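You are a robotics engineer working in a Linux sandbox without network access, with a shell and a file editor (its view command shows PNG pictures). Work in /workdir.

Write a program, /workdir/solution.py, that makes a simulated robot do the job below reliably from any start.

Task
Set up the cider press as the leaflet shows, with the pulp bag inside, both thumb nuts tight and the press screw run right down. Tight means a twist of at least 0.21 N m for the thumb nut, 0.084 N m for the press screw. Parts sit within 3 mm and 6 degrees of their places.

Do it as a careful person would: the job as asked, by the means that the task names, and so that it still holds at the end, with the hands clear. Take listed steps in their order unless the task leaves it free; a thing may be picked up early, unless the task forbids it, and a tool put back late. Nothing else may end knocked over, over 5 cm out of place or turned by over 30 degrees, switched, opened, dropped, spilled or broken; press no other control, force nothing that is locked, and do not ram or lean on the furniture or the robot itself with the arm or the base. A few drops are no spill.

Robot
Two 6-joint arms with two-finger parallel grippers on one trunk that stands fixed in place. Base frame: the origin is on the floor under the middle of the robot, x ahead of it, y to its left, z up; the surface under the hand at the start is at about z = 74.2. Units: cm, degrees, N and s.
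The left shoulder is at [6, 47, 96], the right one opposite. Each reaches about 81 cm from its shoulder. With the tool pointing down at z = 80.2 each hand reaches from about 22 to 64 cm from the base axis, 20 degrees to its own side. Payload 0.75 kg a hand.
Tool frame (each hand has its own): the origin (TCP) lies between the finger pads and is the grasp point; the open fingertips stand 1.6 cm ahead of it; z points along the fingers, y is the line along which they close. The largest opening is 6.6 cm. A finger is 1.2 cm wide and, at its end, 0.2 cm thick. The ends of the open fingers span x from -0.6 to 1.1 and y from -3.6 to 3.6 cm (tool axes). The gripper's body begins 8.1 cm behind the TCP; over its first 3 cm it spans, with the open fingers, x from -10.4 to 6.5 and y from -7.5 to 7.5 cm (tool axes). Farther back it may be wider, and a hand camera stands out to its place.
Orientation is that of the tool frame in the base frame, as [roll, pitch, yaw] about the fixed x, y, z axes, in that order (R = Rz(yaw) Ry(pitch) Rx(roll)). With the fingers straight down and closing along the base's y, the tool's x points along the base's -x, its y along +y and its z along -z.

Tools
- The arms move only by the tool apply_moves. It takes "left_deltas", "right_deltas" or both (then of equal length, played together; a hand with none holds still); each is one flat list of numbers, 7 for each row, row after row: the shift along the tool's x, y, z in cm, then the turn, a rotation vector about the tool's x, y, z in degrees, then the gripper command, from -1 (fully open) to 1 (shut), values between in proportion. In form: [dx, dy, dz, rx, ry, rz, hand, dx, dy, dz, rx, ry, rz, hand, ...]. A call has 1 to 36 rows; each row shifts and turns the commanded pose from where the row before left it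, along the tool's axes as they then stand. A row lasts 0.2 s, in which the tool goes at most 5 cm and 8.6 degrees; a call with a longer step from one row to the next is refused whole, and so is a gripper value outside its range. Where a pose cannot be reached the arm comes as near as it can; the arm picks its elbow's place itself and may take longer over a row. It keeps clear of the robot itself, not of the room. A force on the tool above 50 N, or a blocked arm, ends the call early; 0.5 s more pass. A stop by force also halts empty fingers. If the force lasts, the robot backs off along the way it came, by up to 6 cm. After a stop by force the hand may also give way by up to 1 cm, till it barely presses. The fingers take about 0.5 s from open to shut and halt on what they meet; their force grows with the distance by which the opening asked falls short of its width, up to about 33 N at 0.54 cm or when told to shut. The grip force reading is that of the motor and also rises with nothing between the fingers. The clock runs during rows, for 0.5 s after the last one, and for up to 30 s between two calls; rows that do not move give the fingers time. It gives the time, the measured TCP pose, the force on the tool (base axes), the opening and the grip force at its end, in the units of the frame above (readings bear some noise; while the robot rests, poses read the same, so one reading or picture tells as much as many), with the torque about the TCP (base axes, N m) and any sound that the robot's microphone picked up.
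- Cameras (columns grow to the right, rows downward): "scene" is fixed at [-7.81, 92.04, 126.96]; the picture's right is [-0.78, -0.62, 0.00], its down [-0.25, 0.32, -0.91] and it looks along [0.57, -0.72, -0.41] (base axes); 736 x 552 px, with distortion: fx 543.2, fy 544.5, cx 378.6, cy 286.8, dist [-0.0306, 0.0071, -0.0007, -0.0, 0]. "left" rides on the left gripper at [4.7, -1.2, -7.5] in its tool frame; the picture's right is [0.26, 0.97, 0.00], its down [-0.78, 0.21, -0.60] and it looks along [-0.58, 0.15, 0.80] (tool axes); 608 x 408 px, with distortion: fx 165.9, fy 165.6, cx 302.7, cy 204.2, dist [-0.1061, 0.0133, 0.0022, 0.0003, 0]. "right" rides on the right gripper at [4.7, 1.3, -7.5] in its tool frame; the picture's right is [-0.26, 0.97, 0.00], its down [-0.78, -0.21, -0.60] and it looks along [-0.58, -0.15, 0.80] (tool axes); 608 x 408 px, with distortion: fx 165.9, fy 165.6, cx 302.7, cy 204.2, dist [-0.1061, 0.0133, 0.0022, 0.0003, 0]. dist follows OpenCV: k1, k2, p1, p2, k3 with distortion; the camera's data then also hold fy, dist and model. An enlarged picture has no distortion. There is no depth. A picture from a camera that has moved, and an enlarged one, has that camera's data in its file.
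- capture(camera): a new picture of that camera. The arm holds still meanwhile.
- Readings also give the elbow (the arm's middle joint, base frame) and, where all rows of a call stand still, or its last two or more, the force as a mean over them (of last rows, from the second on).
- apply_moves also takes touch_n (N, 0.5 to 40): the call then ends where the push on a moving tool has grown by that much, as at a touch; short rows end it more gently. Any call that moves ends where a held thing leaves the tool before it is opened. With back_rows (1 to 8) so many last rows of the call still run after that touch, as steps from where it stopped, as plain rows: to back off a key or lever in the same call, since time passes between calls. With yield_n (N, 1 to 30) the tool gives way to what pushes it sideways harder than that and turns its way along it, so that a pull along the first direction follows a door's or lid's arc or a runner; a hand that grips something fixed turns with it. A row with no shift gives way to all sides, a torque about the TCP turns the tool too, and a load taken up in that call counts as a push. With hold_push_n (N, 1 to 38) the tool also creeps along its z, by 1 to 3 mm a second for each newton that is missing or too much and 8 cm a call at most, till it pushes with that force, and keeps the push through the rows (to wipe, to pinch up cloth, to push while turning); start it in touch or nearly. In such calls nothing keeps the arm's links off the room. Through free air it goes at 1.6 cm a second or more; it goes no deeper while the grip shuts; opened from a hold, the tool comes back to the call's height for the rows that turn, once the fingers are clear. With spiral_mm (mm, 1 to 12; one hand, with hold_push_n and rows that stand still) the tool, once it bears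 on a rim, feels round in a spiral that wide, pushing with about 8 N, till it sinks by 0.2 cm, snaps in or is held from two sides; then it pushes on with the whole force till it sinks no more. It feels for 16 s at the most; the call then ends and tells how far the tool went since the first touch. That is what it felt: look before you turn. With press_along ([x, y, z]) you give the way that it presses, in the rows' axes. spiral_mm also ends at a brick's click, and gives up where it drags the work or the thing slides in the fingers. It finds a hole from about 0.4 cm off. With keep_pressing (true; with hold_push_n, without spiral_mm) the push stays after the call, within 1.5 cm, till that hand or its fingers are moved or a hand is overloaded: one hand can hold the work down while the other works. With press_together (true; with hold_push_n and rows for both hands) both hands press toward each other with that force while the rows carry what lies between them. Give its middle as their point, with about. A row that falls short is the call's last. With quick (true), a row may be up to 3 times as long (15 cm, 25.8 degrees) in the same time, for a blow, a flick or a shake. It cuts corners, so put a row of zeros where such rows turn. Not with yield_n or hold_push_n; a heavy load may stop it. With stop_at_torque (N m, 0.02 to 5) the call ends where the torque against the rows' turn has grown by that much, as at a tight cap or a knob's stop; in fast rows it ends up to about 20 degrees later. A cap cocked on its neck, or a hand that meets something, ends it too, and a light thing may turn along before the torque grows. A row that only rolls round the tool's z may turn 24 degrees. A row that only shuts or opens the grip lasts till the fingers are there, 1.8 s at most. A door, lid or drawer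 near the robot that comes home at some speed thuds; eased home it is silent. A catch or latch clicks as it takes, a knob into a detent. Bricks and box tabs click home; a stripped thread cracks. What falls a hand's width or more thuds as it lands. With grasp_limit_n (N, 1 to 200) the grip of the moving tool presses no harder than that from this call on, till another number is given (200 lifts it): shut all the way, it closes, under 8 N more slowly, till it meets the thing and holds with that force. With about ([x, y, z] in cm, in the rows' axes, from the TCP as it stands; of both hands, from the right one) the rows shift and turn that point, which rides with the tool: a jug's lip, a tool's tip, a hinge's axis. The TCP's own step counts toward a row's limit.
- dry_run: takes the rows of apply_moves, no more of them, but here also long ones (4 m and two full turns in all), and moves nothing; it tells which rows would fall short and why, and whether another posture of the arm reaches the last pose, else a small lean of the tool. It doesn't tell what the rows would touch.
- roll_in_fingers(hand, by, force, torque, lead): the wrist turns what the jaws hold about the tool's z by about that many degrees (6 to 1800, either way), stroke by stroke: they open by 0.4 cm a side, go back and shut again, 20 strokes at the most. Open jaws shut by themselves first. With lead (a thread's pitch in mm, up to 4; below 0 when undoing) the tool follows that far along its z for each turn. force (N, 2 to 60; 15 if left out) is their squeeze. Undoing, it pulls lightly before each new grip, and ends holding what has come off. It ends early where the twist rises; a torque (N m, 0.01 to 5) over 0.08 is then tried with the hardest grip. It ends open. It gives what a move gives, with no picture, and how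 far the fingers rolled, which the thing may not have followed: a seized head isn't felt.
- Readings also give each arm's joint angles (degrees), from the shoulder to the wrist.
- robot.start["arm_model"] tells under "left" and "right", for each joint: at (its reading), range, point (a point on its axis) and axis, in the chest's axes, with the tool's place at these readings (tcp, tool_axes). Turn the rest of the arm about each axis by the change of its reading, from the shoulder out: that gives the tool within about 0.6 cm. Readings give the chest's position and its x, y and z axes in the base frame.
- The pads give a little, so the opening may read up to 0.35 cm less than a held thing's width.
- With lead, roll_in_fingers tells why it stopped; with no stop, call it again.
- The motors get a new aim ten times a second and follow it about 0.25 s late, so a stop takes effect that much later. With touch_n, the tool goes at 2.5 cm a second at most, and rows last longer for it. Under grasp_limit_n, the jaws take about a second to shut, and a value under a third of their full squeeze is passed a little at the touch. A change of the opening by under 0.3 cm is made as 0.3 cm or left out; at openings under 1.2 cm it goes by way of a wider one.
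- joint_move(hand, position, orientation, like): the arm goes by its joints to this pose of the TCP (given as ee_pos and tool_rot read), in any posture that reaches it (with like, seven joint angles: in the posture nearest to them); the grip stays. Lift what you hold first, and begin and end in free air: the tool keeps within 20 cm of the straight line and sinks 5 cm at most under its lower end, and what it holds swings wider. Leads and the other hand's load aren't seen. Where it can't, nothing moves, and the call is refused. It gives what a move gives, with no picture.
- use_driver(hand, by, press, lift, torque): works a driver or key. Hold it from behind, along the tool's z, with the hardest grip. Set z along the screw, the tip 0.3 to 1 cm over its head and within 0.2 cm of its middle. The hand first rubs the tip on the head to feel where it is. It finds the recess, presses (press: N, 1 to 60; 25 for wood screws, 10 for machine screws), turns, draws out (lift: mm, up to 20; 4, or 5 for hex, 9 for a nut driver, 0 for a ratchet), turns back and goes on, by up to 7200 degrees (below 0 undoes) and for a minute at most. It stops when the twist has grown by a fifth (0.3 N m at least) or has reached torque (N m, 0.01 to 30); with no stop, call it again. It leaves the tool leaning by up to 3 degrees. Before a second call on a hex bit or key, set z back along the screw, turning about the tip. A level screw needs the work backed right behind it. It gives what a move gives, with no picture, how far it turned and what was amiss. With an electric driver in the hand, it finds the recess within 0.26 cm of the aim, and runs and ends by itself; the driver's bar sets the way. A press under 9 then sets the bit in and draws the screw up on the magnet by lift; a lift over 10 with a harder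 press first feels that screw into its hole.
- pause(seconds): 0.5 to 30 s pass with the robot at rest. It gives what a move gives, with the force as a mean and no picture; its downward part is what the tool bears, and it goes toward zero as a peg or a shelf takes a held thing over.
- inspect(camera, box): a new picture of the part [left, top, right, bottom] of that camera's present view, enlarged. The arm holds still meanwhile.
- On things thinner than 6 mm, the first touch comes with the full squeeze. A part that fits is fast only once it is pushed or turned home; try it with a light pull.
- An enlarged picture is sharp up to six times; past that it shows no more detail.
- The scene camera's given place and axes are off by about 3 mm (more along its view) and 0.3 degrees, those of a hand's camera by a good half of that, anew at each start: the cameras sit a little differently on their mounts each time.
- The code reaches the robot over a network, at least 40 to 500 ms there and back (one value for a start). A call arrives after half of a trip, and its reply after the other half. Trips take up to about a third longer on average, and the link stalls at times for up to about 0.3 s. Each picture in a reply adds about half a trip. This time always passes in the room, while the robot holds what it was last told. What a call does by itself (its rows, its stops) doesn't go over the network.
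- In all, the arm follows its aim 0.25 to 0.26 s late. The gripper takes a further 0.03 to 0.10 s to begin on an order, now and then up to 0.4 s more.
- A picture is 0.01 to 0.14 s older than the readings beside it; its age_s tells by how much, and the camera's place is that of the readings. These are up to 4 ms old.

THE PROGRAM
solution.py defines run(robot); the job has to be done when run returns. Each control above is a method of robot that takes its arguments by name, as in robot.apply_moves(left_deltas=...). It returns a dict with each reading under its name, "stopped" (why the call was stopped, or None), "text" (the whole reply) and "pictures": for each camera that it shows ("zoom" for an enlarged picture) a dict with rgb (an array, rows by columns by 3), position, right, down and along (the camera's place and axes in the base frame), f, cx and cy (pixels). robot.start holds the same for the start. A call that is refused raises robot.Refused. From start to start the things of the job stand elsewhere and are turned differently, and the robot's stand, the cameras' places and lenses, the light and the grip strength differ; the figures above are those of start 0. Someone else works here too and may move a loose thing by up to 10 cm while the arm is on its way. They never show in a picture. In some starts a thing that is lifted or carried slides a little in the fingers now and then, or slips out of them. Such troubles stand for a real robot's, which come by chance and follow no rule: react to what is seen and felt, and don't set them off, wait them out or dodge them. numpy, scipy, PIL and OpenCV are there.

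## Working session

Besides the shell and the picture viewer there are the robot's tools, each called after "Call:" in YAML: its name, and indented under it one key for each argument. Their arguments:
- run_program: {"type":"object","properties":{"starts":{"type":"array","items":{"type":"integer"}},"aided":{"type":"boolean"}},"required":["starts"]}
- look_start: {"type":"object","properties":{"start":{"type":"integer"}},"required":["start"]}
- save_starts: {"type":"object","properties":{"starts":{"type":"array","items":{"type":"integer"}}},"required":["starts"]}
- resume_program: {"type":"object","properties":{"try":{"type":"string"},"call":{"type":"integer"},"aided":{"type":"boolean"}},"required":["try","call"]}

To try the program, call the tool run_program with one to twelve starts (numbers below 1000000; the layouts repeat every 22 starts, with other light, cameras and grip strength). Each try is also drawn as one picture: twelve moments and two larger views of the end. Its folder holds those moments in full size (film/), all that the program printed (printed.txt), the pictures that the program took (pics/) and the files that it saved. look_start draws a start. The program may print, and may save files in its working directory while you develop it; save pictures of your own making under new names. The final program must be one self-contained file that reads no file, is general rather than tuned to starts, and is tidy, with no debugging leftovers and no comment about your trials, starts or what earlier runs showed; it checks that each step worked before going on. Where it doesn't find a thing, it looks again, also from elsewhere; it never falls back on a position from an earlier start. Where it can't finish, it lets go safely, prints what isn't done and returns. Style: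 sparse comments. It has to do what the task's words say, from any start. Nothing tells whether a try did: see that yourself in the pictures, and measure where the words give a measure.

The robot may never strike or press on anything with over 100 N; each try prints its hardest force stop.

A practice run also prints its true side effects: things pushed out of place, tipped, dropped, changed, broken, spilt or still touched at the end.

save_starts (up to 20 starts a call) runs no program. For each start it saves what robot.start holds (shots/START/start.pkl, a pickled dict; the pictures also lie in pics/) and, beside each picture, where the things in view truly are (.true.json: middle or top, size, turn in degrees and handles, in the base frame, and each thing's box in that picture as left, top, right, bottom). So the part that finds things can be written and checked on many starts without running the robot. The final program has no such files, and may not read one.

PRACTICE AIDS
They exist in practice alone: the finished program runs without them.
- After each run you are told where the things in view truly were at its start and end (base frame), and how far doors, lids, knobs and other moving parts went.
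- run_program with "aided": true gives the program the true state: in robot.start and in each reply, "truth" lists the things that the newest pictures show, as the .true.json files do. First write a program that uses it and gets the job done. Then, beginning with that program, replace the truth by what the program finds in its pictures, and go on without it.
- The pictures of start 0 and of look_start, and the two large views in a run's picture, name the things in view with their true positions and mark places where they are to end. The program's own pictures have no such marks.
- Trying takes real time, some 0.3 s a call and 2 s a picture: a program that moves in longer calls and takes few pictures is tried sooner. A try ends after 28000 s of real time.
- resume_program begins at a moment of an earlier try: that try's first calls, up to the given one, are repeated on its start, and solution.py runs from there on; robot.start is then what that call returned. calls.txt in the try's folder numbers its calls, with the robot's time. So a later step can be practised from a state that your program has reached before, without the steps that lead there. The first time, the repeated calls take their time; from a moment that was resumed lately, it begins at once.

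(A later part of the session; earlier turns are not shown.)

```bash
cd /workdir && cat src/i_hands.py
```

```text
class Grip:
    """A hold on a part: the point between the pads, how far ahead of the TCP it lies, and the hand's axes."""

    def __init__(self, point, width, tilt=0.0, ahead=0.0, way=0.0, play=1.8, lie=np.eye(3), lean=0.0, favour=0.0):
        self.point, self.width, self.ahead, self.play = point, width, ahead, play
        self.axes = lie.T @ downward(point, tilt, way)[:3, :3]
        self.lean = shift(z=ahead) @ frame(turn([lean, 0, 0])) @ shift(z=-ahead)
        self.cost = tilt / 25 + abs(lean) / 3 - favour

    def pose(self, scale):
        return frame(self.axes, np.multiply(self.point, scale)) @ shift(z=-self.ahead) @ self.lean

    def way_back(self, T):
        across = (T @ inv(self.lean))[:3, 1]
        return -T[:3, 2] if T[2, 2] > -0.52 else unit(UP - across * across[2])

    def opening(self, scale):
        return min(self.width * scale + self.play, 6.6)


def low_grip(y, floor, width, tilt):
    """A grip whose fingertips just clear the floor."""
    return Grip((0, y, floor + 0.25 + 0.6 * np.cos(tilt * RAD) + np.sin(tilt * RAD)), width, tilt, 1.05)


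def cross_grips(rest, points, axis, width, tilts=(0, 15, 30, 45, 56)):
    """Grips from above across a limb, along this axis, of a part that rests thus."""
    return [Grip(at(inv(rest), [x, y, max(z, low_grip(0, 0, 0, tilt).point[2])]), width, tilt, 1.05,
                 heading(rest[:3, axis]) + way, 1.3, rest[:3, :3])
            for x, y, z in at(rest, points) for tilt in tilts for way in (0, 180)]


TILTS = (0, 15, 30)
# The grips by which the left hand fits each part, and all those by which a hand can take it.
GRIPS = {"stave": [Grip((0, 0, STAVE_LENGTH - 0.3), 0.96, 15, way=180, play=2.0)],
         "hoop": [low_grip(y, 0.65, 1.65, tilt) for tilt in TILTS for y in (-5.6, 5.6)],
         "bag": [low_grip(0, 9.7, 1.9, tilt) for tilt in (*TILTS, 42)],
         "plate": [low_grip(0, 0.85, 4.28, tilt) for tilt in TILTS],
         "beam": [low_grip(0, 0, 2.92, tilt) for tilt in TILTS]
         + [Grip((0, 0, 1.15), 2.92, ahead=1.05, play=1.2, lean=lean) for lean in (-11, 11)],
         "nut": [low_grip(0, 0, 2.9, 0)],
         "screw": [Grip((0, 0, 0), 2.68, ahead=0.8)]}
HANDLES = {"stave": GRIPS["stave"] + [Grip((0, 0, STAVE_LENGTH - 6.5), 0.96, 62, play=2.0, favour=6)]
           + [Grip((0, 0, STAVE_LENGTH - 0.9), width, tilt, 1.05, way, 1.3, favour=-1.5)
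              for width, way in ((0.96, 0), (2.5, 90)) for tilt in (-18, 0, 18)]
           + [grip for rest, width in zip(RESTS["stave"], (2.5, 0.96))
              for grip in cross_grips(rest, [(0, 0, z) for z in (4.5, 2.6, 1.0)], 2, width)],
           "hoop": GRIPS["hoop"] + cross_grips(RESTS["hoop"][1], [(0, 6.33, 0.6)], 0, 0.25, TILTS),
           "bag": GRIPS["bag"] + [low_grip(0, 9.7, 1.9, tilt) for tilt in (55,)],
           "plate": GRIPS["plate"] + [low_grip(0, 0.85, 4.28, 45)],
           "beam": GRIPS["beam"] + [grip for rest, width in zip(RESTS["beam"], (2.92, 1.5, 2.92))
                                    for grip in cross_grips(rest, [(-7, 0, 0.75), (7, 0, 0.75)], 0, width, (25, 45))],
           "nut": [low_grip(0, 0, 2.9, tilt) for tilt in (*TILTS, 40, 52)],
           "screw": [grip for spin in (-7, 7) for points, axis, width in (([(0, 0, z) for z in (-6, -7.5, -8.7)], 2, 1.22),
                                                                          ([(x, 0, 0) for x in (-3.1, 3.1)], 0, 0.8))
                     for grip in cross_grips(lying(85, 0, spin, 1.34), points, axis, width)]}


class Hands(Bench):
    def best_turn(self, arm, part, T, G, opening, rise=3.0, ignore=(), roll=None, step=0):
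        """Merit of the best of the part's like turns at T, for a hand that holds it at G, and that turn."""
        best = (-1000, np.eye(4))
        for like in part.likes(step):
            E = T @ like @ G
            if E[2, 2] < -0.25:
                merit = self.merit(arm, E, (part, *ignore), opening) + min(arm.spare(moved(E, rise * UP)) - 5, 0)
                merit -= 0 if roll is None else abs(arm.joints_for(E)[5] - roll) / 3
                best = max(best, (merit, like), key=lambda choice: choice[0])
        return best

    def rate(self, arm, part, T, grip):
        return self.best_turn(arm, part, T, grip.pose(self.scale), grip.opening(self.scale), ignore=self.belief.arms)[0]

    def plan_grip(self, arm, part, grips, goal=None, rise=3.0):
        """The best grip for taking the part from where it is and setting it at the goal, and the merit of taking it."""
        best = (-np.inf, -np.inf, None)
        for grip in sorted(grips, key=lambda grip: grip.cost):
            if best[0] > -1.5 - grip.cost:
                break
            merit = self.rate(arm, part, part.pose(), grip)
            score = merit - grip.cost + 3 * min(merit + 5, 0)
            if goal is not None and score > best[0]:
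                score += self.best_turn(arm, part, goal, grip.pose(self.scale), grip.width + 0.8, rise, self.belief.arms)[0]
            best = max(best, (score, merit, grip), key=lambda choice: choice[0])
        return best[1:]

    def close_in(self, arm, T, point=(0, 0, 0), tolerance=0.1, way=UP):
        """Comes down to T in shrinking steps, until the point of the hand is over its place."""
        arm.glide(moved(T, 0.6 * way), 1.5)
        for _ in range(6):
            arm.glide(T, 1.0)
            miss = at(T, point) - at(arm.pose(), point)
            log("close_in", miss, gap(arm.pose(), T)[3:])
            if norm(miss - 0.7 * way * (miss @ way)) < tolerance:
                break

    def shut_on(self, arm, part, width):
        arm.fingers(0)
        log("grip", part.name, arm.opening, width * self.scale)
        if not -0.65 < arm.opening - width * self.scale < (0.6 if part is self.bag else 0.35):
            raise Trouble(f"the {arm.side} hand missed the {part.name}")
        arm.held = arm.opening

    def attach(self, arm, part, grip):
        """Shuts the hand on the part, which the pads centre."""
        self.shut_on(arm, part, grip.width)
        G = grip.pose(self.scale) @ inv(grip.lean)
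        slip, across = gap(G, inv(part.pose()) @ arm.pose()), G[:3, 1]
        slip = np.r_[slip[:3] - across * (slip[:3] @ across), across * (slip[3:] @ across)]
        part.put(arm, inv(nudge(G, slip)), IN_HAND)

    def sight(self, arm, part, doubt=NUDGED):
        """Checks from where the hand is that the part, and what carries it, is still there."""
        parts = [part] + [part.parent] * isinstance(part.parent, Part)
        parts[-1].doubt(doubt * [1, 1, 1, 1, 1, parts[-1].period > 0])
        shares = self.belief.observe(arm, arm.picture(part.body(), 20), parts, 0.45)
        if shares[part] < 0.45:
            lost = parts[-1] if shares[parts[-1]] < 0.45 else part
            lost.known = False
            raise Trouble(f"the {lost.name} is not where it was")

    def pick(self, arm, part, grip):
        G, opening = grip.pose(self.scale), grip.opening(self.scale)
        merit, like = self.best_turn(arm, part, part.pose(), G, opening)
        if merit < -12:
            raise Trouble(f"the {arm.side} hand cannot get at the {part.name}")
        part.relabel(like)
        arm.grip, way = 1 - opening / 3.3, grip.way_back(part.pose() @ G)
        for back in [5 * way + 7 * UP] * (part.parent is self.rack and arm is self.right) + [5 * way]:
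            self.travel(arm, arm.within(moved(part.pose() @ G, back)))
            self.sight(arm, part)
        self.close_in(arm, moved(part.pose() @ G, 2.2 * way), tolerance=0.2, way=way)
        self.sight(arm, part, JOGGED)
        self.close_in(arm, part.pose() @ G, (0, 0, 1), 0.12, way)
        if arm.off(part.pose() @ G) > 0.7:
            raise Trouble(f"the {arm.side} hand does not get down to the {part.name}")
        on_table = part.body()[:, 2].min() < self.table + 0.5
        self.attach(arm, part, grip)
        way = self.way_up(arm, arm.pose()) if on_table else UP
        lift = next((k for k in (3.5, 7, 10) if self.clearance(arm, moved(arm.pose(), k * way)) > 0.3), 13)
        arm.glide(arm.within(moved(arm.pose(), lift * way)), 1.2)

    def let_go(self, arm, part, parent, sigma, play=0.8, rise=4.0):
        ground = shift(z=self.table) if parent is None else parent.pose()
        part.put(parent, inv(ground) @ part.pose(), sigma)
        arm.fingers(arm.held + play)
        arm.glide(arm.within(moved(arm.pose(), rise * UP)), 1.5)

    def check_hold(self, arm, part, marks=(), points=None):
        """Looks at a held part, with the marks beside it, and follows it if it has slid in the fingers."""
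        belief, T = self.belief, part.local()
        part.doubt(IN_HAND)
        x, P = belief.x.copy(), belief.P.copy()
        share, *others = belief.observe(arm, arm.picture(part.body() if points is None else points, 14), [part, *marks]).values()
        if marks and max(others) < 0.4:
            self.base.known = False
            raise Trouble("the base is not where it was")
        if share < 0.62:
            first = (share + 0.08, belief.x, belief.P)
            belief.x, belief.P = x, P
            part.doubt(3 * IN_HAND)
            guesses = [gap(T, frame(turn([0, a, 0])) @ T) for a in about(40, 8)]
            share = belief.best_fit(arm, arm.picture(part.body(), 45), [part, *marks], part.slot, guesses)
            log("slid", part.name, first[0] - 0.08, share, gap(T, part.local()))
            share, belief.x, belief.P = max(first, (share, belief.x, belief.P), key=lambda fit: fit[0])
        if share < 0.4:
            raise Trouble(f"the {part.name} does not show in the {part.parent.side} hand")

    def lower(self, arm, part, goal, depth, marks=(), push=0.4, foot=(0, 0, 0), roll=None, rim=0.0):
        """Lowers the held part to goal(), a seat this deep; gives how far it stayed above it.

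        A shallow seat that seems to be missed is compared with its rim, which is felt that far aside."""
        twist = self.best_turn(arm, part, goal(), inv(part.local()), arm.held + 0.8, depth + 1.5, (), roll, 5 * bool(roll))[1]

        def hand(height, aside=0):
            return moved(goal() @ twist @ inv(part.local()), height * UP + aside)

        def sink(height, aside=0, **options):
            arm.glide(hand(height, aside), 0.5, free=False, **options)
            return (at(part.pose(), foot) - at(goal() @ twist, foot))[2]

        self.travel(arm, arm.within(hand(depth + 2.0)))
        mouth, stuck = depth - 0.45 if depth else np.inf, False
        for attempt, aside in enumerate([0, 0, 0, *circle(0.15, 4)]):
            self.base.doubt(JOGGED)
            for height, tolerance in ((1.1, 0.3), (0.4, 0.08)):
                self.check_hold(arm, part, marks, np.r_[part.body(), part.body(goal())])
                self.close_in(arm, hand(depth + height, aside), at(part.local(), foot), tolerance)
            short = sink(max(depth - 0.9, -push), aside)
            log("lower", part.name, attempt, short, depth, gap(arm.pose(), hand(short)), arm.force)
            if short < mouth:
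                if short > 1.2:
                    short = sink(0.6, touch_n=12)
                if short < 1.8 and depth > 0.9 - push:
                    short = sink(-push)
                log("seated", part.name, short, gap(arm.pose(), hand(short)), arm.force)
                if short < 0.6 or stuck:
                    return short
                stuck = True
            arm.glide(hand(depth + 1.1), 1.0)
            if rim and not attempt:
                aside = rim * arm.pose()[:3, 1]
                self.close_in(arm, hand(depth + 0.4, aside), at(part.local(), foot), 0.15)
                mouth = sink(depth - 0.9, aside) - 0.25
                log("rim", mouth + 0.25, arm.force)
                arm.glide(hand(depth + 1.1, aside), 1.0)
        raise Trouble(f"the {part.name} does not go in")

    def set_down(self, arm, part, spot):
        self.lower(arm, part, lambda: shift(z=self.table) @ spot, 0, push=0.25)
        self.let_go(arm, part, None, ON_TABLE)
        self.lay(part, spot)
        self.sight(arm, part, JOGGED)

    def apart(self, H, G):
        """The room between two hands that hold a part at H and G."""
        P = at(inv(H) @ G, self.left.shape(4))
        return min(solid.distance(P).min() + (solid not in BODY) for solid in BODY + OPEN_FINGERS)

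    def passing(self, part):
        """The grips from which the left hand can take the part over."""
        holds = [like @ grip.pose(self.scale) for like in part.likes() for grip in GRIPS[part.name]]
        return [grip for grip in self.handles(part) if any(self.apart(grip.pose(self.scale), G) > 1.5 for G in holds)]

    def handles(self, part):
        """The grips that touch the part with the pads alone."""
        return [grip for grip in HANDLES[part.name] if grip in GRIPS[part.name]
                or part.distance(at(grip.pose(self.scale), self.left.shape(grip.width * self.scale + 0.5)), np.eye(4)) > 0]

    def meeting(self, part):
        """Where both hands have room to hold the part that is in the right one, its like turn and the left's grip."""
        left, right = self.left, self.right
        holds = [(min(self.apart(inv(part.local() @ like), grip.pose(self.scale)) - 2, 0), like, grip)
                 for grip in GRIPS[part.name] for like in part.likes()]
        best = (-25, None)
        for lean in (0, 15, 30, 50, 70, 90):
            for room, like, grip in sorted(holds, key=lambda hold: -hold[0])[:4] if lean <= 30 or best[0] < -6 else ():
                H, G = inv(part.local() @ like), grip.pose(self.scale)
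                for x, y, way in ((28, 2, 100), (28, -3, 100), (28, 2, 80), (24, -3, 90), (32, 0, 70)):
                    R = rz(way) @ turn([0, lean, 0]) @ rz(-heading(H[:3, 2]))
                    T = frame(R, [x, y, self.table + 30] - R @ G[:3, 3])
                    merit = 10 * min(room, left.spare(T @ G @ shift(z=-6)) - 4, right.spare(T @ H @ shift(z=-7)))
                    if merit > best[0]:
                        merit += self.merit(right, T @ H, [left]) + self.merit(left, T @ G, [right, part])
                        best = max(best, (merit, (T, like, grip)), key=lambda choice: choice[0])
        if best[1] is None:
            raise Trouble(f"the {part.name} cannot be handed over")
        return best[1]

    def hand_over(self, part):
        """The right hand holds the part at a place between the arms, and the left grips it there."""
        left, right = self.left, self.right
        place, like, grip = self.meeting(part)
        part.relabel(like)
        G, left.grip = grip.pose(self.scale), 1 - grip.opening(self.scale) / 3.3
        self.park(left, 16 if part.name in ("stave", "screw") else 35)
        self.travel(right, place @ inv(part.local()))
        self.travel(left, part.pose() @ G @ shift(z=-5.5))
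        part.doubt(IN_HAND * 1.7)
        for back in (2.6, 0):
            self.check_hold(left, part)
            T = part.pose() @ G @ shift(z=-back)
            self.close_in(left, T, tolerance=0.3 if back else 0.12, way=UP if T[2, 2] < -0.8 else -T[:3, 2])
        self.attach(left, part, grip)
        right.fingers(right.held + 2.2)
        right.glide(right.pose() @ shift(z=-7))
        self.travel(right, moved(right.pose(), [0, -10, 0]))

    def spot_for(self, part, user, wanted, barred=np.inf):
        """An arm and its grips to lay the part on a free place from which the user takes it by a wanted grip, and that place."""
        if part.parent in self.belief.arms:
            G = inv(part.local())
            movers = [(part.parent, [Grip(G[:3, 3] / self.scale, part.parent.held, play=0.8, lie=turn([0, 180, 0]) @ G[:3, :3].T)])]
        else:
            movers = [(arm, [grip for grip in self.handles(part) if self.rate(arm, part, part.pose(), grip) > -6])
                      for arm in (user, self.other(user))]
        others = np.concatenate([p.body() for p in self.belief.known if p is not part])
        edge = cv2.distanceTransform(self.top, cv2.DIST_L2, 5)
        room, away = np.minimum(np.minimum(distances(others) - 2.2, barred - 2.5), edge - 2), distances(part.body())
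        grid = np.mgrid[24:70, -55:65, 0:1].reshape(3, -1).T
        spare = np.array([user.stretch(p + (self.table + 3) * UP) for p in grid])

        def tilt(rest, grip):
            return min(angle((rest @ like @ grip.pose(1))[:3, 2], -UP) for like in part.likes(90 * (not part.period)))

        for rest in part.rests():
            takes = [grip for grip in wanted if tilt(rest, grip) < 65]
            able = [(arm, [grip for grip in grips if tilt(rest, grip) < 70]) for arm, grips in movers]
            choices, tried = [], []
            for a in range(0, 360, 360 if rest[2, 2] ** 2 > 0.9 and not part.period else 30) if takes else ():
                T = frame(rz(heading(part.pose()[:3, 0]) + a)) @ rest
                T = moved(T, -flat(part.body(T).mean(0)))
                under = cells(grid[:, None] + part.body(T))
                least = room[under].min(1)
                cost = away[under].max(1) - 3 * np.minimum(least, 2.5) - 1.2 * np.minimum(spare, 4)
                good = (least >= 0) & (spare > 1 - max(tilt(rest, grip) for grip in takes) / 4) & (spare < 30)
                choices += [(c, a % 180 if rest[2, 2] > 0.9 else a, p, T) for c, p in zip(cost[good], grid[good])]
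            for _, a, p, T in sorted(choices, key=lambda choice: choice[0]):
                if len(tried) < 40 and all(a != b or norm(p - q) > 2.5 for b, q in tried):
                    tried.append((a, p))
                    goal = moved(T, p + self.table * UP)
                    for arm, grips in able:
                        if self.can_hold(arm, part, goal, grips) and self.can_hold(user, part, goal, takes):
                            return arm, part, moved(T, p), grips
        return None

    def can_hold(self, arm, part, T, grips):
        return any(self.rate(arm, part, T, grip) > -4.5 for grip in grips)

    def shift_part(self, arm, part, spot, grips):
        self.park(self.other(arm))
        if part.parent is not arm:
            self.pick(arm, part, self.plan_grip(arm, part, grips, moved(spot, self.table * UP))[1])
        self.set_down(arm, part, spot)

    def fetch(self, part, goal, rise=3.0):
        """Gets the part into the left hand: at once, from the right hand, or after laying it in a better place."""
        left, right, wanted = self.left, self.right, GRIPS[part.name]
        if not part.known:
            self.find_again(part, [goal])
        for _ in range(6):
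            if part.parent is right:
                self.hand_over(part)
            if part.parent is left:
                return
            arm, (merit, grip) = left, self.plan_grip(left, part, wanted, goal, rise)
            passing = self.passing(part) if merit < -5.5 else []
            other = self.plan_grip(right, part, passing)
            if other[0] > merit:
                arm, (merit, grip) = right, other
            move = merit < -5.5 and (self.spot_for(part, left, wanted) or self.spot_for(part, right, passing)
                                     or self.spot_for(part, right if part is self.screw else left, self.handles(part)))
            log("fetch", part.name, arm.side, merit, bool(move))
            if move:
                self.shift_part(*move)
            elif merit > -12:
                self.park(self.other(arm), 16 if arm is right and part.point()[1] < -12 else 35)
                self.pick(arm, part, grip)
            else:
                break
        raise Trouble(f"no hand can get at the {part.name}")

    def towed(self, hitch, way):
        """The base's poses, centimetre by centimetre, while its rim is drawn along a line at this bearing."""
        rim, axle = (flat(self.base.point(*r * bearing(hitch))) for r in (RIM, -3.5))
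        for _ in range(36):
            along = unit(rim - axle)
            yield frame(rz(heading(along) - hitch), rim - RIM * self.scale * along + self.table * UP)
            rim, axle = rim + bearing(way), rim - (RIM + 3.5) * self.scale * along

    def rim_hold(self, T, hitch, flip):
        """The left hand on the rim of a base at T, leaning as far as its reach demands."""
        tip = at(T, (RIM * bearing(hitch) + 2.6 * UP) * self.scale)
        for lean in range(0, 26, 2):
            R = turn(lean * bearing(heading(tip - self.left.shoulder) - 90)) @ T[:3, :3]
            E = frame(R, tip) @ downward((0, 0, 1.65), 0, hitch + flip)
            if self.left.spare(moved(E, 3 * UP)) > 6:
                break
        return E

    def tows(self, lack):
        """Ways to draw the base until nothing lacks, the cheapest first, with the parts that must make way."""
        costs = {self.plate: 1.5, self.hoop: 2, self.beam: 2, self.bag: 2, **dict.fromkeys(self.nuts, 1)}
        things = [p for p in self.aboard(None) if p is not self.base]
        home, now, found = heading(self.left.shoulder - self.base.point()), distances(self.base.body()), []
        for hitch in (*range(-165, -100, 12), *range(-75, -10, 12), *range(15, 80, 12), *range(105, 170, 12)):
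            facing = heading(self.base.pose()[:3, 0]) + hitch
            for way in facing + np.arange(-50, 51, 10) if abs(wrap(facing - home)) < 75 else ():
                track = list(self.towed(hitch, way))
                end = next((k for k, T in enumerate(track) if lack(T) < -0.8), None)
                if not end:
                    continue
                swept = np.concatenate([self.base.body(T) for T in track[1:end + 1]])
                lane = distances(swept)
                blockers = [p for p in things if lane[cells(p.body())].min() < min(2.2, now[cells(p.body())].min())]
                if self.on_top(swept) and all(p in costs for p in blockers):
                    found += [(sum(costs[p] for p in moving) + end / 15 + abs(way - facing) / 40, hitch, track[:end + 1], moving, swept)
                              for moving in (blockers, blockers + [self.bag])[:1 + (self.bag in set(things) - set(blockers))]]
        return sorted(found, key=lambda tow: tow[0])

    def plan_tow(self, lack):
        left, base = self.left, self.base
        aboard = [base, self.right] + self.aboard(base)
        for _, hitch, track, blockers, swept in self.tows(lack):
            choices = []
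            for flip in (-90, 90):
                poses = [self.rim_hold(T, hitch, flip) for T in track[::3] + track[-1:]]
                own = min(base.distance(at(E, BODY_CLOUD), T) for E, T in zip(poses, track[::3] + track[-1:]))
                choices.append((min(self.merit(left, E, aboard + blockers, 2.2) for E in poses) + 20 * min(own - 1.2, 0),
                                flip, np.concatenate([at(E, BODY_CLOUD) for E in poses])))
            merit, flip, hand = max(choices, key=lambda choice: choice[0])
            if merit < -5:
                continue
            moves, places = [], {part: part.start for part in blockers}
            for part in sorted(blockers, key=lambda p: -np.ptp(p.points[:, :2])):
                barred = np.r_[swept, hand[hand[:, 2] < part.body()[:, 2].max() + 2.5], right_of(0)]
                move = self.spot_for(part, left, GRIPS[part.name], distances(barred))
                if move is None:
                    break
                moves.append(move)
                part.start = move[2]
            for part, start in places.items():
                part.start = start
            if len(moves) == len(blockers):
                return hitch, flip, track, moves
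        raise Trouble("the base cannot be brought within reach")

    def draw(self, hitch, flip, track):
        """Draws the base along the track by its rim, with as much force as it turns out to need."""
        left, base = self.left, self.base
        poses = [self.rim_hold(T, hitch, flip) for T in track]
        way, pull, done = unit(flat(gap(poses[0], poses[-1]))), 12.0, 0
        for end in (0, *range(1, len(poses) - 1, 3), len(poses) - 1):
            press = 3 + 0.5 * pull * np.tan(angle(poses[end][:3, 2], -UP) * RAD)
            stopped = left.follow([left.pulling(E, pull * way - press * UP) for E in poses[done:end + 1]], free=False)
            lag = gap(left.pose(), poses[end])[:3] @ way
            log("towed", end, pull, lag, left.force, left.opening, gap(left.pose(), poses[end])[2:])
            pull, done = min(pull + 6 * lag, 42), end
            if stopped or lag > 3:
                break
        base.put(None, moved(track[done], -self.table * UP), [1.5, 1.5, 0.1, 0.2, 0.2, 5])
        left.glide(left.pose(), 1.0, free=False)
        return track[:done + 1]

    def tow(self, lack):
        """Draws the base toward the left arm until lack(its pose) is gone."""
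        left, base = self.left, self.base
        for _ in range(8):
            if lack(base.pose()) <= 0.5:
                return
            hitch, flip, track, moves = self.plan_tow(lack)
            log("tow", hitch, len(track), track[-1][:3, 3], flip, [(m[0].side, m[1].name, m[2][:2, 3]) for m in moves])
            for move in moves:
                self.shift_part(*move)
            self.park(self.right)
            left.fingers(2.2)
            self.close_view(left, base)
            self.sight(left, base)
            if norm(base.point() - track[0][:3, 3]) > 1.5:
                continue
            self.travel(left, moved(self.rim_hold(base.pose(), hitch, flip), 3.5 * UP))
            self.sight(left, base)
            self.close_in(left, moved(self.rim_hold(base.pose(), hitch, flip), 1.8 * UP), tolerance=0.25)
            self.close_in(left, self.rim_hold(base.pose(), hitch, flip), tolerance=0.25)
            left.fingers(0)
            log("rim", left.opening)
            track = self.draw(hitch, flip, track)
            left.fingers(2.2)
            left.glide(left.within(moved(left.pose(), 4 * UP)), 1.5)
            left.glide(left.within(moved(left.pose(), 15 * UP)))
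            self.close_view(left, base)
            guesses = [gap(track[-1], T @ frame(rz(a))) for T in track[::-3] for a in about(16, 8)]
            self.belief.best_fit(left, left.picture(np.r_[base.body(), base.body(track[0])], 10), [base], base.slot, guesses)
            self.sight(left, base, JOGGED)
            log("base at", base.point(), heading(base.pose()[:3, 0]), heading(track[-1][:3, 0]), lack(base.pose()))
        raise Trouble("the base does not come within reach")
```

```bash
cd /workdir && cat src/j_job.py
```

```text
# ---------------------------------------------------------------- the job

BASKET_TOP = POCKET_FLOOR + STAVE_LENGTH + 0.23
BAG_LEVEL, PLATE_LEVEL = 2.55, 12.5
NUT_TORQUE, SCREW_TORQUE = 0.21, 0.084


class Job(Hands):
    def __init__(self, robot):
        super().__init__(robot)
        self.failures, self.friction = dict.fromkeys(self.staves, 0), 0.03

    def lack(self, T):
        """Centimetres by which the left arm falls short of the work on a base at T."""
        points = [*circle(5.33, 10, RING_TOP + STAVE_LENGTH + 1), (-POST, 0, STUD_TOP + 3), (POST, 0, STUD_TOP + 3),
                  (0, 0, POST_TOP + 2.8 + SCREW_LENGTH)]
        return -min(map(self.left.stretch, at(T, np.array(points) * self.scale)))

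    def make_room(self):
        """Moves the nuts out of the middle of the table and draws the base there."""
        for nut in sorted(self.nuts, key=lambda nut: -nut.point()[1]) * 2:
            move = nut.point()[1] < 32 and (self.spot_for(nut, self.left, GRIPS["nut"], distances(right_of(34)))
                                            or self.spot_for(nut, self.left, HANDLES["nut"][:3]))
            if move:
                self.shift_part(*move)
        self.tow(self.lack)

    def place(self, seat):
        return self.base.pose() @ self.base.sized(seat)

    def tap(self, part, point):
        """Presses on a point of the part with the shut fingers; gives how far above its place it is."""
        left = self.left
        T = frame(left.pose()[:3, :3], part.point(*point)) @ shift(-0.2, 0, -1.65)
        left.fingers(0)
        self.close_in(left, moved(T, 2.8 * UP), tolerance=0.15)
        left.glide(moved(T, -0.5 * UP), 0.5, free=False, touch_n=12)
        high = (left.pose() - T)[2, 3]
        log("tap", part.name, high, left.force)
        left.glide(left.within(moved(T, 5 * UP)), 1.5)
        return high

    def mount(self, part, seat, mouth, top, marks=()):
        """Takes the part to its seat on the base, which it enters at the height of the mouth, and checks it there."""
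        left, base, depth = self.left, self.base, (mouth - seat[2, 3]) * self.scale
        self.fetch(part, self.place(seat), depth + 1.5)
        short = self.lower(left, part, lambda: self.place(seat), depth, [base, *marks])
        self.let_go(left, part, base, 4 * SEATED)
        left_at = part.local()
        part.put(base, frame(rz(heading(left_at[:3, 0])), seat[:3, 3] * self.scale), SEATED)
        seen = self.look(left, [part, base], needed=0.5)
        log("mounted", part.name, seen, short, part.local()[:3, 3] / self.scale - seat[:3, 3], part.local()[:3, 2] / RAD)
        if (short > 0.45 or not seen) and abs(self.tap(part, top)) > 0.5:
            part.put(base, left_at, 4 * SEATED)
            raise Trouble(f"the {part.name} is not in its seat")

    def fit_stave(self, pocket):
        """Takes a stray stave before those in the rack, and those from the right; one that has proved hard comes last."""
        stave = min(self.failures, key=lambda s: (s not in self.left.load() + self.right.load(), self.failures[s] // 2,
                                                  s.parent is self.rack, round(s.start[0, 3] / 2) * self.rack.pose()[1, 0]))
        try:
            self.mount(stave, pocket @ shift(z=POCKET_FLOOR), RING_TOP, (0, 0, STAVE_LENGTH))
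        except Trouble as trouble:
            self.failures[stave] += not isinstance(trouble, Dropped) and stave.parent is not self.base
            raise
        del self.failures[stave]

    def tighten(self, torque):
        """Turns on by degrees with the hardest grip; tells whether the part bears the torque, with some to spare."""
        left, wanted, felt = self.left, 1.3 * torque + 0.04 + self.friction, [0]
        left.fingers(0)
        while min(felt[-2:]) < wanted and len(felt) < (30 if max(felt) > torque else 10) and left.command[5] < 171:
            left.roll(left.command[5] + np.clip((wanted - left.torque) / 0.06, 0.6, 2))
            log("probe", left.command[5] - left.q[5], left.q[5], left.torque)
            felt.append(left.torque)
        left.roll(left.q[5] + left.play[5])
        return min(felt[-2:]) >= wanted or np.median(felt[-9:]) > 1.15 * torque + 0.02 + self.friction

    def take_again(self, part, lowest):
        """Grips a part on its thread anew, with the wrist turned back."""
        left, grip = self.left, GRIPS[part.name][0]
        G, left.grip = grip.pose(self.scale), 1 - grip.opening(self.scale) / 3.3
        part.relabel(self.best_turn(left, part, part.pose(), G, grip.opening(self.scale), roll=-150)[1])
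        if norm((part.pose() @ G - left.pose())[:3, 3]) > 4:
            self.travel(left, moved(part.pose() @ G, 2.5 * UP))
        else:
            left.roll(left.joints_for(part.pose() @ G)[5])
            self.friction += 0.3 * (abs(left.torque) - self.friction)
        self.base.doubt(JOGGED)
        if not self.look(left, [part, self.beam, self.base]):
            part.known = False
            raise Trouble(f"the {part.name} is not on its thread")
        log("height", part.local()[:3, 3] / self.scale, self.friction)
        self.close_in(left, moved(part.pose() @ G, max(lowest * self.scale - part.local()[2, 3], 0) * UP), tolerance=0.15)
        self.shut_on(left, part, grip.width)
        left.glide(moved(left.pose(), -0.15 * UP), 1.0, free=False)

    def run_down(self, part, x, mouth, lowest, length, rim, torque):
        """Enters the part's tip, this far below it, in its thread, and turns it down until it bears the torque."""
        left, base, grip = self.left, self.base, GRIPS[part.name][0]
        if not (part.known and part.parent is base):
            seat = shift(x, 0, mouth - 0.6 + length)
            self.fetch(part, self.place(seat))
            self.park(self.right)
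            self.lower(left, part, lambda: self.place(seat), 0.6, [base, self.beam], 0.3, -length * self.scale * UP, -150, rim)
            part.put(base, inv(base.pose()) @ part.pose(), SEATED)
        for count in range(30):
            if left.grip < 1:
                self.take_again(part, lowest)
            hold = inv(left.pose()) @ part.pose()
            stopped = left.roll(155, 12, stop_at_torque=0.12, grasp_limit_n=16)
            log("stroke", part.name, count, stopped, left.q[5], left.torque, left.opening, left.force, left.pose()[:3, 3])
            tight = (stopped or left.torque > 0.12) and self.tighten(torque)
            now = inv(base.pose()) @ left.pose() @ hold
            part.put(base, frame(rz(heading(now[:3, 0])), [x * self.scale, 0, now[2, 3]]),
                     [0.04, 0.04, 0.15, 0.5, 0.5, 8 * (part.period > 0)])
            left.fingers(grip.opening(self.scale))
            if tight or part is self.screw:
                left.glide(left.within(moved(left.pose(), 2.4 * UP)), 1.5)
            if tight:
                self.look(left, [part, self.beam, base])
                log("tight at", part.local()[2, 3] / self.scale - lowest)
                return
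        raise Trouble(f"the {part.name} does not come tight")

    def steps(self):
        yield "finding the base", self.calibrate
        yield "finding the kit", self.find_kit
        yield "drawing the base within reach", self.make_room
        for k, pocket in enumerate(POCKETS):
            yield f"stave {k + 1}", self.fit_stave, pocket
        yield "the hoop", self.mount, self.hoop, shift(z=BASKET_TOP - HOOP_HEIGHT), BASKET_TOP - 0.23, (0, 5.6, HOOP_HEIGHT)
        yield "the pulp bag", self.mount, self.bag, shift(z=BAG_LEVEL), BASKET_TOP, (0, 0, 11.87), [self.hoop]
        yield "the plate", self.mount, self.plate, shift(z=PLATE_LEVEL), BASKET_TOP, (1.5, 0, 2.7), [self.hoop]
        yield "the beam", self.mount, self.beam, shift(z=POST_TOP), STUD_TOP, (3, 0, BEAM_HEIGHT)
        for k, x in enumerate((POST, -POST)):
            yield f"thumb nut {k + 1}", self.run_down, self.nuts[k], x, STUD_TOP, POST_TOP + BEAM_HEIGHT, 0, 0.9, NUT_TORQUE
        yield ("the press screw", self.run_down, self.screw, 0, POST_TOP + 1.84, PLATE_LEVEL + 2.7 + SCREW_LENGTH,
               SCREW_LENGTH, 1.15, SCREW_TORQUE)
        yield "clearing the hands", self.free_hands

    def free_hands(self):
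        """Lets go of what stands firm, draws both hands back and sets down what they carry."""
        arms = sorted(self.belief.arms, key=lambda arm: len(arm.load()))
        for arm in arms:
            if arm.grip == 1 and not arm.load():
                arm.fingers(arm.opening + 1.3)
        for arm in arms:
            try:
                self.park(arm)
            except Trouble:
                arm.glide(arm.within(moved(arm.pose() @ shift(z=-3), 6 * UP)), 1.5)
                self.park(arm)
        if self.back < np.inf and not self.base.known:
            self.find_again(self.base)
        for arm in arms:
            for part in arm.load():
                move = self.spot_for(part, arm, self.handles(part))
                if move:
                    self.shift_part(*move)

    def recover(self):
        self.free_hands()
        if self.back < np.inf:
            for part in (self.rack, self.hoop, self.bag, self.plate, self.beam, *self.nuts, self.screw):
                if not part.known:
                    self.find_again(part)
            if self.aboard(self.base):
                self.tow(lambda T: self.lack(T) - 1)

    def persist(self, step, *arguments, tries=12):
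        """Does a step, and after a mishap puts things right and begins it again; tells whether it is done."""
        for attempt in range(tries):
            try:
                if attempt:
                    self.recover()
                step(*arguments)
                return True
            except Exception as mishap:
                log("MISHAP", mishap)
                print(f"{mishap}.")
        return False


def run(robot):
    job = Job(robot)
    steps = list(job.steps())
    while steps and job.persist(*steps[0][1:]):
        steps.pop(0)
    if steps:
        job.persist(job.free_hands, tries=1)
        print("Not done:", ", ".join(step[0] for step in steps))
    else:
        print("The press is set up.")
```

```bash
cd /workdir && for f in dev/harness.py dev/m_b.py dev/fake.py tmp/t3.py dev/build.py dev/lg.sh dev/ed.py dev/off.py dev/mont.py; do echo "=== $f"; cat $f; done; ls runs | tail -30; cat dev/resume.txt
```

```text
=== dev/harness.py


# ================================================================ DEV HARNESS
import sys, os, pickle, time, io
sys.path.insert(0, '/workdir/dev')
import dbg
cv2.setNumThreads(1)
np.set_printoptions(precision=2, suppress=True, linewidth=200)
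class _P(pickle.Pickler):
    def persistent_id(s, o):
        if isinstance(o, type) and globals().get(o.__name__) is o and o.__module__ == View.__module__: return ('c', o.__name__)
        if isinstance(o, Rec) or getattr(o, 'is_robot', False) is True: return ('r', '')
class _U(pickle.Unpickler):
    robot = None
    def persistent_load(s, p): return globals()[p[1]] if p[0] == 'c' else s.robot
def dump(o, path):
    with open(path, 'wb') as f: _P(f).dump(o)
def load(path, robot=None):
    u = _U(open(path, 'rb')); u.robot = robot; return u.load()
_vi = View.__init__
def _vinit(s, picture): _vi(s, picture); s.pic = picture
def _vset(s, st): _vinit(s, st[0]); s.__dict__.update(st[1])
View.__init__ = _vinit; View.__setstate__ = _vset
View.__getstate__ = lambda s: (s.pic, {k: v for k, v in s.__dict__.items() if k not in ('pic', 'rgb', 'smooth', 'gx', 'gy', 'maps')})
class Rec:
    n = 0; t = 0; truth = None
    def __init__(s, robot): s.r = robot; s.start = robot.start; s.Refused = robot.Refused; s.log = open('replies.txt', 'w'); s.t0 = time.time()
    def __getattr__(s, name):
        def f(**k):
            Rec.n += 1
            try: r = getattr(s.r, name)(**k)
            except s.Refused as e: print('REFUSED', Rec.n, name, e); raise
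            Rec.t = r.get('time', Rec.t); Rec.truth = r.get('truth', Rec.truth); Rec.last = r
            notes = [l for l in r['text'].split('\n') if l and not l.startswith(('stops so far', 'time', 'left_', 'right_', 'chest', 'left joints', 'right joints', 'truth', 'picture', 'Picture'))] if name not in ('capture', 'inspect') else []
            if notes: log('  !', name, ' | '.join(notes)[:400])
            return r
        return f
_logf = None
def log(*a):
    global _logf
    if _logf is None: _logf = open('log.txt', 'w') if os.getcwd().startswith('/workdir/runs') else sys.stdout
    print('#%d t%.0f' % (Rec.n, Rec.t), *a, file=_logf, flush=True)
_obs = Belief.observe; _depth = [0]; SAVE = os.getcwd().startswith('/workdir/runs'); _k = [0]
def _observe(s, arm, view, parts, *a, **k):
    if _depth[0] or not parts: return _obs(s, arm, view, parts, *a, **k)
    _k[0] += 1; tag = 'ob/%04d_%03d' % (Rec.n, _k[0])
    if SAVE: os.makedirs('ob', exist_ok=True); dump((s, arm, view, parts, a, k), tag + '.pkl')
    pre = {p: inv(arm.pose()) @ p.pose() for p in parts}; R = arm.pose()[:3, :3]
    _depth[0] += 1
    try: r = _obs(s, arm, view, parts, *a, **k)
    finally: _depth[0] -= 1
    def d(p):
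        g = gap(pre[p], inv(arm.pose()) @ p.pose()); return np.r_[R @ g[:3], R @ g[3:]]
    log('  ob', _k[0], arm.side[0], 'f%d' % view.f[0], *['%s %.2f %s%s' % (p.name, r[p], d(p), terr(p)) for p in parts])
    if SAVE:
        im = dbg.overlay(view, s.trace(arm, view, parts).values(), 1.5)
        cv2.putText(im, ' '.join('%s %.2f' % (p.name, r[p]) for p in parts), (4, 18), 0, .6, (0, 0, 255), 2); cv2.imwrite(tag + '.jpg', im)
    return r
Belief.observe = _observe
_fol = Arm.follow; MOVES = []
def _follow(s, path, free=True, **o):
    q0, c0, w0 = s.q.copy(), s.command.copy(), s.way.copy()
    r = _fol(s, path, free, **o)
    e = gap(s.pose(path[-1]), s.pose())
    log('mv', s.side[0], len(path), s.pose()[:3, 3], 'err', e[:3], 'dq', path[-1] - q0, 'qerr', s.q - path[-1], 'F', s.force.round(0), r or '')
    if SAVE:
        with open('moves.pkl', 'ab') as f: pickle.dump(dict(side=s.side, q0=q0, c0=c0, w0=w0, path=np.array(path), q=s.q, way=s.way, play=s.play, free=free, F=s.force), f)
    return r
Arm.follow = _follow
def terr(p):
    P = np.concatenate([at(s.T, s.points) for s in p.solids]); c = p.point(*(P.min(0) + P.max(0)) / 2); ts = tru(p.name)
    if not ts: return ''
    t = min(ts, key=lambda t: norm(t[0] - c)); m = t[0]
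    if p.name == 'base': m = m + 0.72 * p.belief.scale * bearing(t[1] + 90)
    return ' TE%s tilt %s/%.0f' % (c - m, t[2], angle(p.pose()[:3, 2], UP)) if norm(m - c) < 12 else ''
def tru(name):
    return [(np.array(t['centre']), t['yaw'], t['tilt']) for t in Rec.truth or [] if name in t['name']]
def run(robot):
    import traceback
    fresh = robot.start['time'] < 0.01; robot = Rec(robot); names = [s[0] for s in STAGES]; first = 0
    if fresh: J = Job(robot)
    else:
        f, *rest = open('/workdir/dev/resume.txt').read().split(); J = load(f, robot); J.__class__ = Job
        _, n, stage = os.path.basename(f)[:-4].split('_'); Rec.n = int(n)
        first = names.index(rest[0]) if rest else names.index(stage) + 1
        if 'PATCH' in globals(): PATCH(J)
    try:
        for name, f in STAGES[first:]:
            f(J); log('STAGE', name); dump(J, 'cp_%04d_%s.pkl' % (Rec.n, name))
    except Exception as e:
        log('TROUBLE', repr(e), why(e), traceback.format_exc()); print('TROUBLE', name, repr(e)); dump(J, 'cp_%04d_fail.pkl' % Rec.n)
def why(e):
    tb = e.__traceback__
    while tb.tb_next: tb = tb.tb_next
    L = tb.tb_frame.f_locals
    if tb.tb_frame.f_code.co_name != 'travel': return ''
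    J, arm = L['self'], L['arm']
    def who(T):
        P = at(T, arm.shape()); c = min([(t.distance(P), getattr(t, 'name', 'arm')) for t in J.belief.parts + [J.other(arm)] if getattr(t, 'known', 1) and getattr(t, 'parent', 0) is not arm], key=lambda c: c[0])
        return '%s %s %.1f/%.1f room %.0f' % (T[:3, 3].round(0), c[1], c[0], J.clearance(arm, T), arm.spare(T))
    s = 'best %.1f\n start %s %s\n end %s %s' % (L['best'][0], who(L['start']), arm.q.round(0), who(L['T']), arm.joints_for(L['T']).round(0))
    if L['best'][1]: s += '\n mid ' + who(min(map(arm.pose, L['best'][1]), key=lambda T: J.clearance(arm, T))) + ' minroom %.0f' % min(map(arm.room, L['best'][1]))
    return s
=== dev/m_b.py
N=int(os.getcwd().split('start')[-1].split('_')[0]) if 'start' in os.getcwd() else -1
STAGES=[('kit',lambda J:(J.calibrate(),J.find_kit())),('aside',lambda J:[J.lay_aside(n) for n in sorted(J.nuts,key=lambda n:-n.point()[1])]),('tow',lambda J:J.tow(J.lack))]
LATE=[('beam',lambda J:J.fit_beam()),('nut0',lambda J:J.fit_nut(J.nuts[0],1)),('nut1',lambda J:J.fit_nut(J.nuts[1],-1)),('screw',lambda J:J.fit_screw())]
EARLY=[('s%d'%k,lambda J,k=k:J.fit_stave(POCKETS[k])) for k in range(10)]+[('hoop',lambda J:J.fit_hoop()),('bag',lambda J:J.fit_bag()),('plate',lambda J:J.fit_plate())]
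STAGES+=EARLY[-2:]+LATE if N in (0,1,3,4,5,6,7,9) else EARLY+LATE
=== dev/fake.py
"""Kinematic stand-in for the robot: catches planning faults offline."""
exec(open('/workdir/dev/off.py').read())
import types
class Fake:
    is_robot=True
    def __init__(s):s.t=0;s.n=0;s.worst=(9,'')
    def bind(s,J):
        s.J=J;s.cmd={a.side:a.fk(a.command) for a in J.belief.arms};s.q={a.side:a.q.copy() for a in J.belief.arms};s.op={a.side:a.opening for a in J.belief.arms}
    def reply(s):
        r=dict(stopped=None,text='',time=s.t);Rec.t=s.t;Rec.n=s.n
        for a in s.J.belief.arms:
            T=a.fk(s.q[a.side]);r[a.side+'_ee_pos']=T[:3,3];r[a.side+'_joint angles']=np.insert(s.q[a.side],2,0);r[a.side+'_tool_rot']=Rotation.from_matrix(T[:3,:3]).as_euler('xyz',degrees=True)
            r[a.side+'_opening']=s.op[a.side];r[a.side+'_wrist_force']=[0,0,0];r[a.side+'_moment']=[0,0,0]
        return r
    def apply_moves(s,**k):
        s.n+=1;s.t+=.8
        for a in s.J.belief.arms:
            rows=np.reshape(k.get(a.side+'_deltas',[]),(-1,7));assert len(rows)<=36
            for r in rows:
                assert norm(r[:3])<=5 and (norm(r[3:6])<=8.6 or norm(r[3:5])==0 and abs(r[5])<=24),r
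                s.t+=.2;s.cmd[a.side]=s.cmd[a.side]@frame(turn(r[3:6]),r[:3]);c=min((a.ik(s.cmd[a.side],f) for f in (0,1)),key=lambda c:norm(c-s.q[a.side]))-a.SAG
                s.q[a.side]=np.clip(s.q[a.side],c-a.PLAY,c+a.PLAY)
                assert a.room(c)>-13,('joint limit',a.side,c)
                if r[6]<1:s.op[a.side]=3.3*(1-r[6])
                elif not a.load():
                    f=sys._getframe(1)
                    while f and 'width' not in f.f_locals:f=f.f_back
                    s.op[a.side]=f.f_locals['width']*s.J.scale-.2 if f else 1.33
        return s.reply()
    def roll_in_fingers(s,**k):
        s.n+=1;s.t+=10;r=s.reply();r['text']='twist reached';return r
    def pause(s,**k):return s.reply()
def picture(arm,points=None,margin=0):arm.robot.t+=.3;arm.robot.n+=1;return arm.wide
Arm.picture=picture
Belief.observe=lambda s,arm,view,parts,needed=.4:dict.fromkeys(parts,.9)
Arm.follow=_fol
LOG=[]
def log(*a):LOG.append(a)
def kit(n):
    f=sorted(glob.glob(f'/workdir/runs/*_start{n}/cp_*_kit.pkl'))
    if not f:return None
    F=Fake();J=load(f[-1],F);J.__class__=Job;F.bind(J)
    if not hasattr(J,'back'):J.chart_table(J.top)
    return J,F
def chart(J,k=4,extra=(),title=''):
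    im=cv2.resize(np.dstack([J.top*70+150]*3).astype(np.uint8),None,fx=k,fy=k,interpolation=cv2.INTER_NEAREST)
    px=lambda P:np.int32((np.asarray(P)[...,1::-1]+[70.5,.5])*k)
    col=dict(base=(0,90,0),rack=(0,50,100),stave=(0,150,220),hoop=(120,120,120),bag=(0,200,200),plate=(60,140,0),beam=(0,0,220),nut=(0,120,255),screw=(200,0,200),holder=(0,0,90))
    for p in J.belief.parts:
        if p.known:
            for s in p.solids:cv2.fillConvexPoly(im,cv2.convexHull(px(at(p.pose(),at(s.T,s.points)*J.scale))),col[p.name])
    for T in extra:
        for s in J.base.solids[2:6:3]:cv2.polylines(im,[cv2.convexHull(px(at(T,at(s.T,s.points)*J.scale)))],True,(255,0,0),1)
    for a in J.belief.arms:cv2.circle(im,tuple(px(a.shoulder).tolist()),51*k,(255,120,0),1)
    im=np.ascontiguousarray(im[10*k:85*k,15*k:145*k][::-1,::-1]);cv2.putText(im,title,(5,20),0,.7,(0,0,0),2);return im
=== tmp/t3.py
exec(open('/workdir/dev/fake.py').read());exec(open('/workdir/dev/m_b.py').read())
import traceback
_r=Arm.roll
def roll(s,to,step=23.5,**o):_r(s,to,step,**o);s.cnt=getattr(s,'cnt',0)+bool(o);return bool(o) and s.cnt%3==0
Arm.roll=roll
for n in map(int,sys.argv[1:]):
    J,F=kit(n);LOG.clear();t0=time.time()
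    for s in J.staves:s.period=180
    J.tighten=lambda t:True
    for name,f in STAGES[1:]:
        try:f(J)
        except Trouble as e:print('TROUBLE',name,e,[x.name for x in traceback.extract_tb(e.__traceback__)][2:],why(e));break
        if name=='tow':cv2.imwrite(f'/workdir/tmp/c{n:02d}.png',chart(J,3,title=str(n)));print(n,'tow t %.0f cpu %.0f'%(F.t,time.time()-t0),[l[1] for l in LOG if l[0]=='grip'])
    print(n,'t %.0f cpu %.0f'%(F.t,time.time()-t0))
=== dev/build.py
import sys; sys.path.insert(0,'/workdir/dev')
from dbg import source
s=source()
if len(sys.argv)>1: s+=open('/workdir/dev/harness.py').read()+'\n'+open(sys.argv[1]).read()
open('/workdir/solution.py','w').write(s); compile(s,'solution.py','exec')
=== dev/lg.sh
#!/bin/bash
# lg.sh run from-pattern [grep -v pattern] [width]
sed -n "/$2/,\$p" /workdir/runs/$1/log.txt | grep '^#' | sed 's/dq .* F/F/; s/array//g; s/  */ /g; s/\[ /[/g; s/ \]/]/g; s/\([0-9]\.[0-9][0-9][0-9]\)[0-9]*/\1/g; s/; the commanded pose is now the measured one//; s/Traceback.*//' | grep -v "${3:-^$}" | cut -c1-${4:-230}
=== dev/ed.py
def sub(f,*pairs):
    f='/workdir/src/'+f+'.py' if '/' not in f else f
    s=open(f).read()
    for a,b in pairs:
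        assert s.count(a)==1,(f,s.count(a),a)
        s=s.replace(a,b)
    open(f,'w').write(s)
def span(f,a,b,new):
    f='/workdir/src/'+f+'.py' if '/' not in f else f
    s=open(f).read();i=s.index(a);j=s.index(b,i+1) if b else len(s)
    open(f,'w').write(s[:i]+new+s[j:])
=== dev/off.py
import sys; sys.path.insert(0,'/workdir/dev')
from dbg import *
exec(source()+open('/workdir/dev/harness.py').read())
=== dev/mont.py
import sys,cv2,numpy as np,glob,os
def mont(files,out,cols=2,w=608):
    ims=[]
    for f in files:
        im=cv2.imread(f) if isinstance(f,str) else f
        h=int(w*408/608)
        s=min(w/im.shape[1],h/im.shape[0]);im=cv2.resize(im,None,fx=s,fy=s,interpolation=cv2.INTER_AREA)
        c=np.zeros((h,w,3),np.uint8);c[:im.shape[0],:im.shape[1]]=im[:h,:w]
        if isinstance(f,str): cv2.putText(c,os.path.basename(f)[:-4],(4,h-6),0,.5,(0,255,255),1)
        ims.append(c)
    while len(ims)%cols: ims.append(np.zeros_like(ims[0]))
    cv2.imwrite(out,np.vstack([np.hstack(ims[i:i+cols]) for i in range(0,len(ims),cols)]))
if __name__=='__main__':
    a=sys.argv[1:];cols=int(a[0]);w=int(a[1]);mont(a[2:],'/workdir/tmp/a.png',cols,w)
012_start9
013_start0
013_start2
013_start6
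013_start9
014_start1
014_start11
014_start2
014_start6
015_start1
015_start11
015_start2
015_start6
016_start0
017_start2
018_start0
018_start1
018_start2
018_start3
018_start4
018_start5
018_start6
018_start9
019_start0
019_start1
019_start3
019_start4
019_start5
019_start9
020_start3
/workdir/runs/019_start3/cp_0476_nut1.pkl
```

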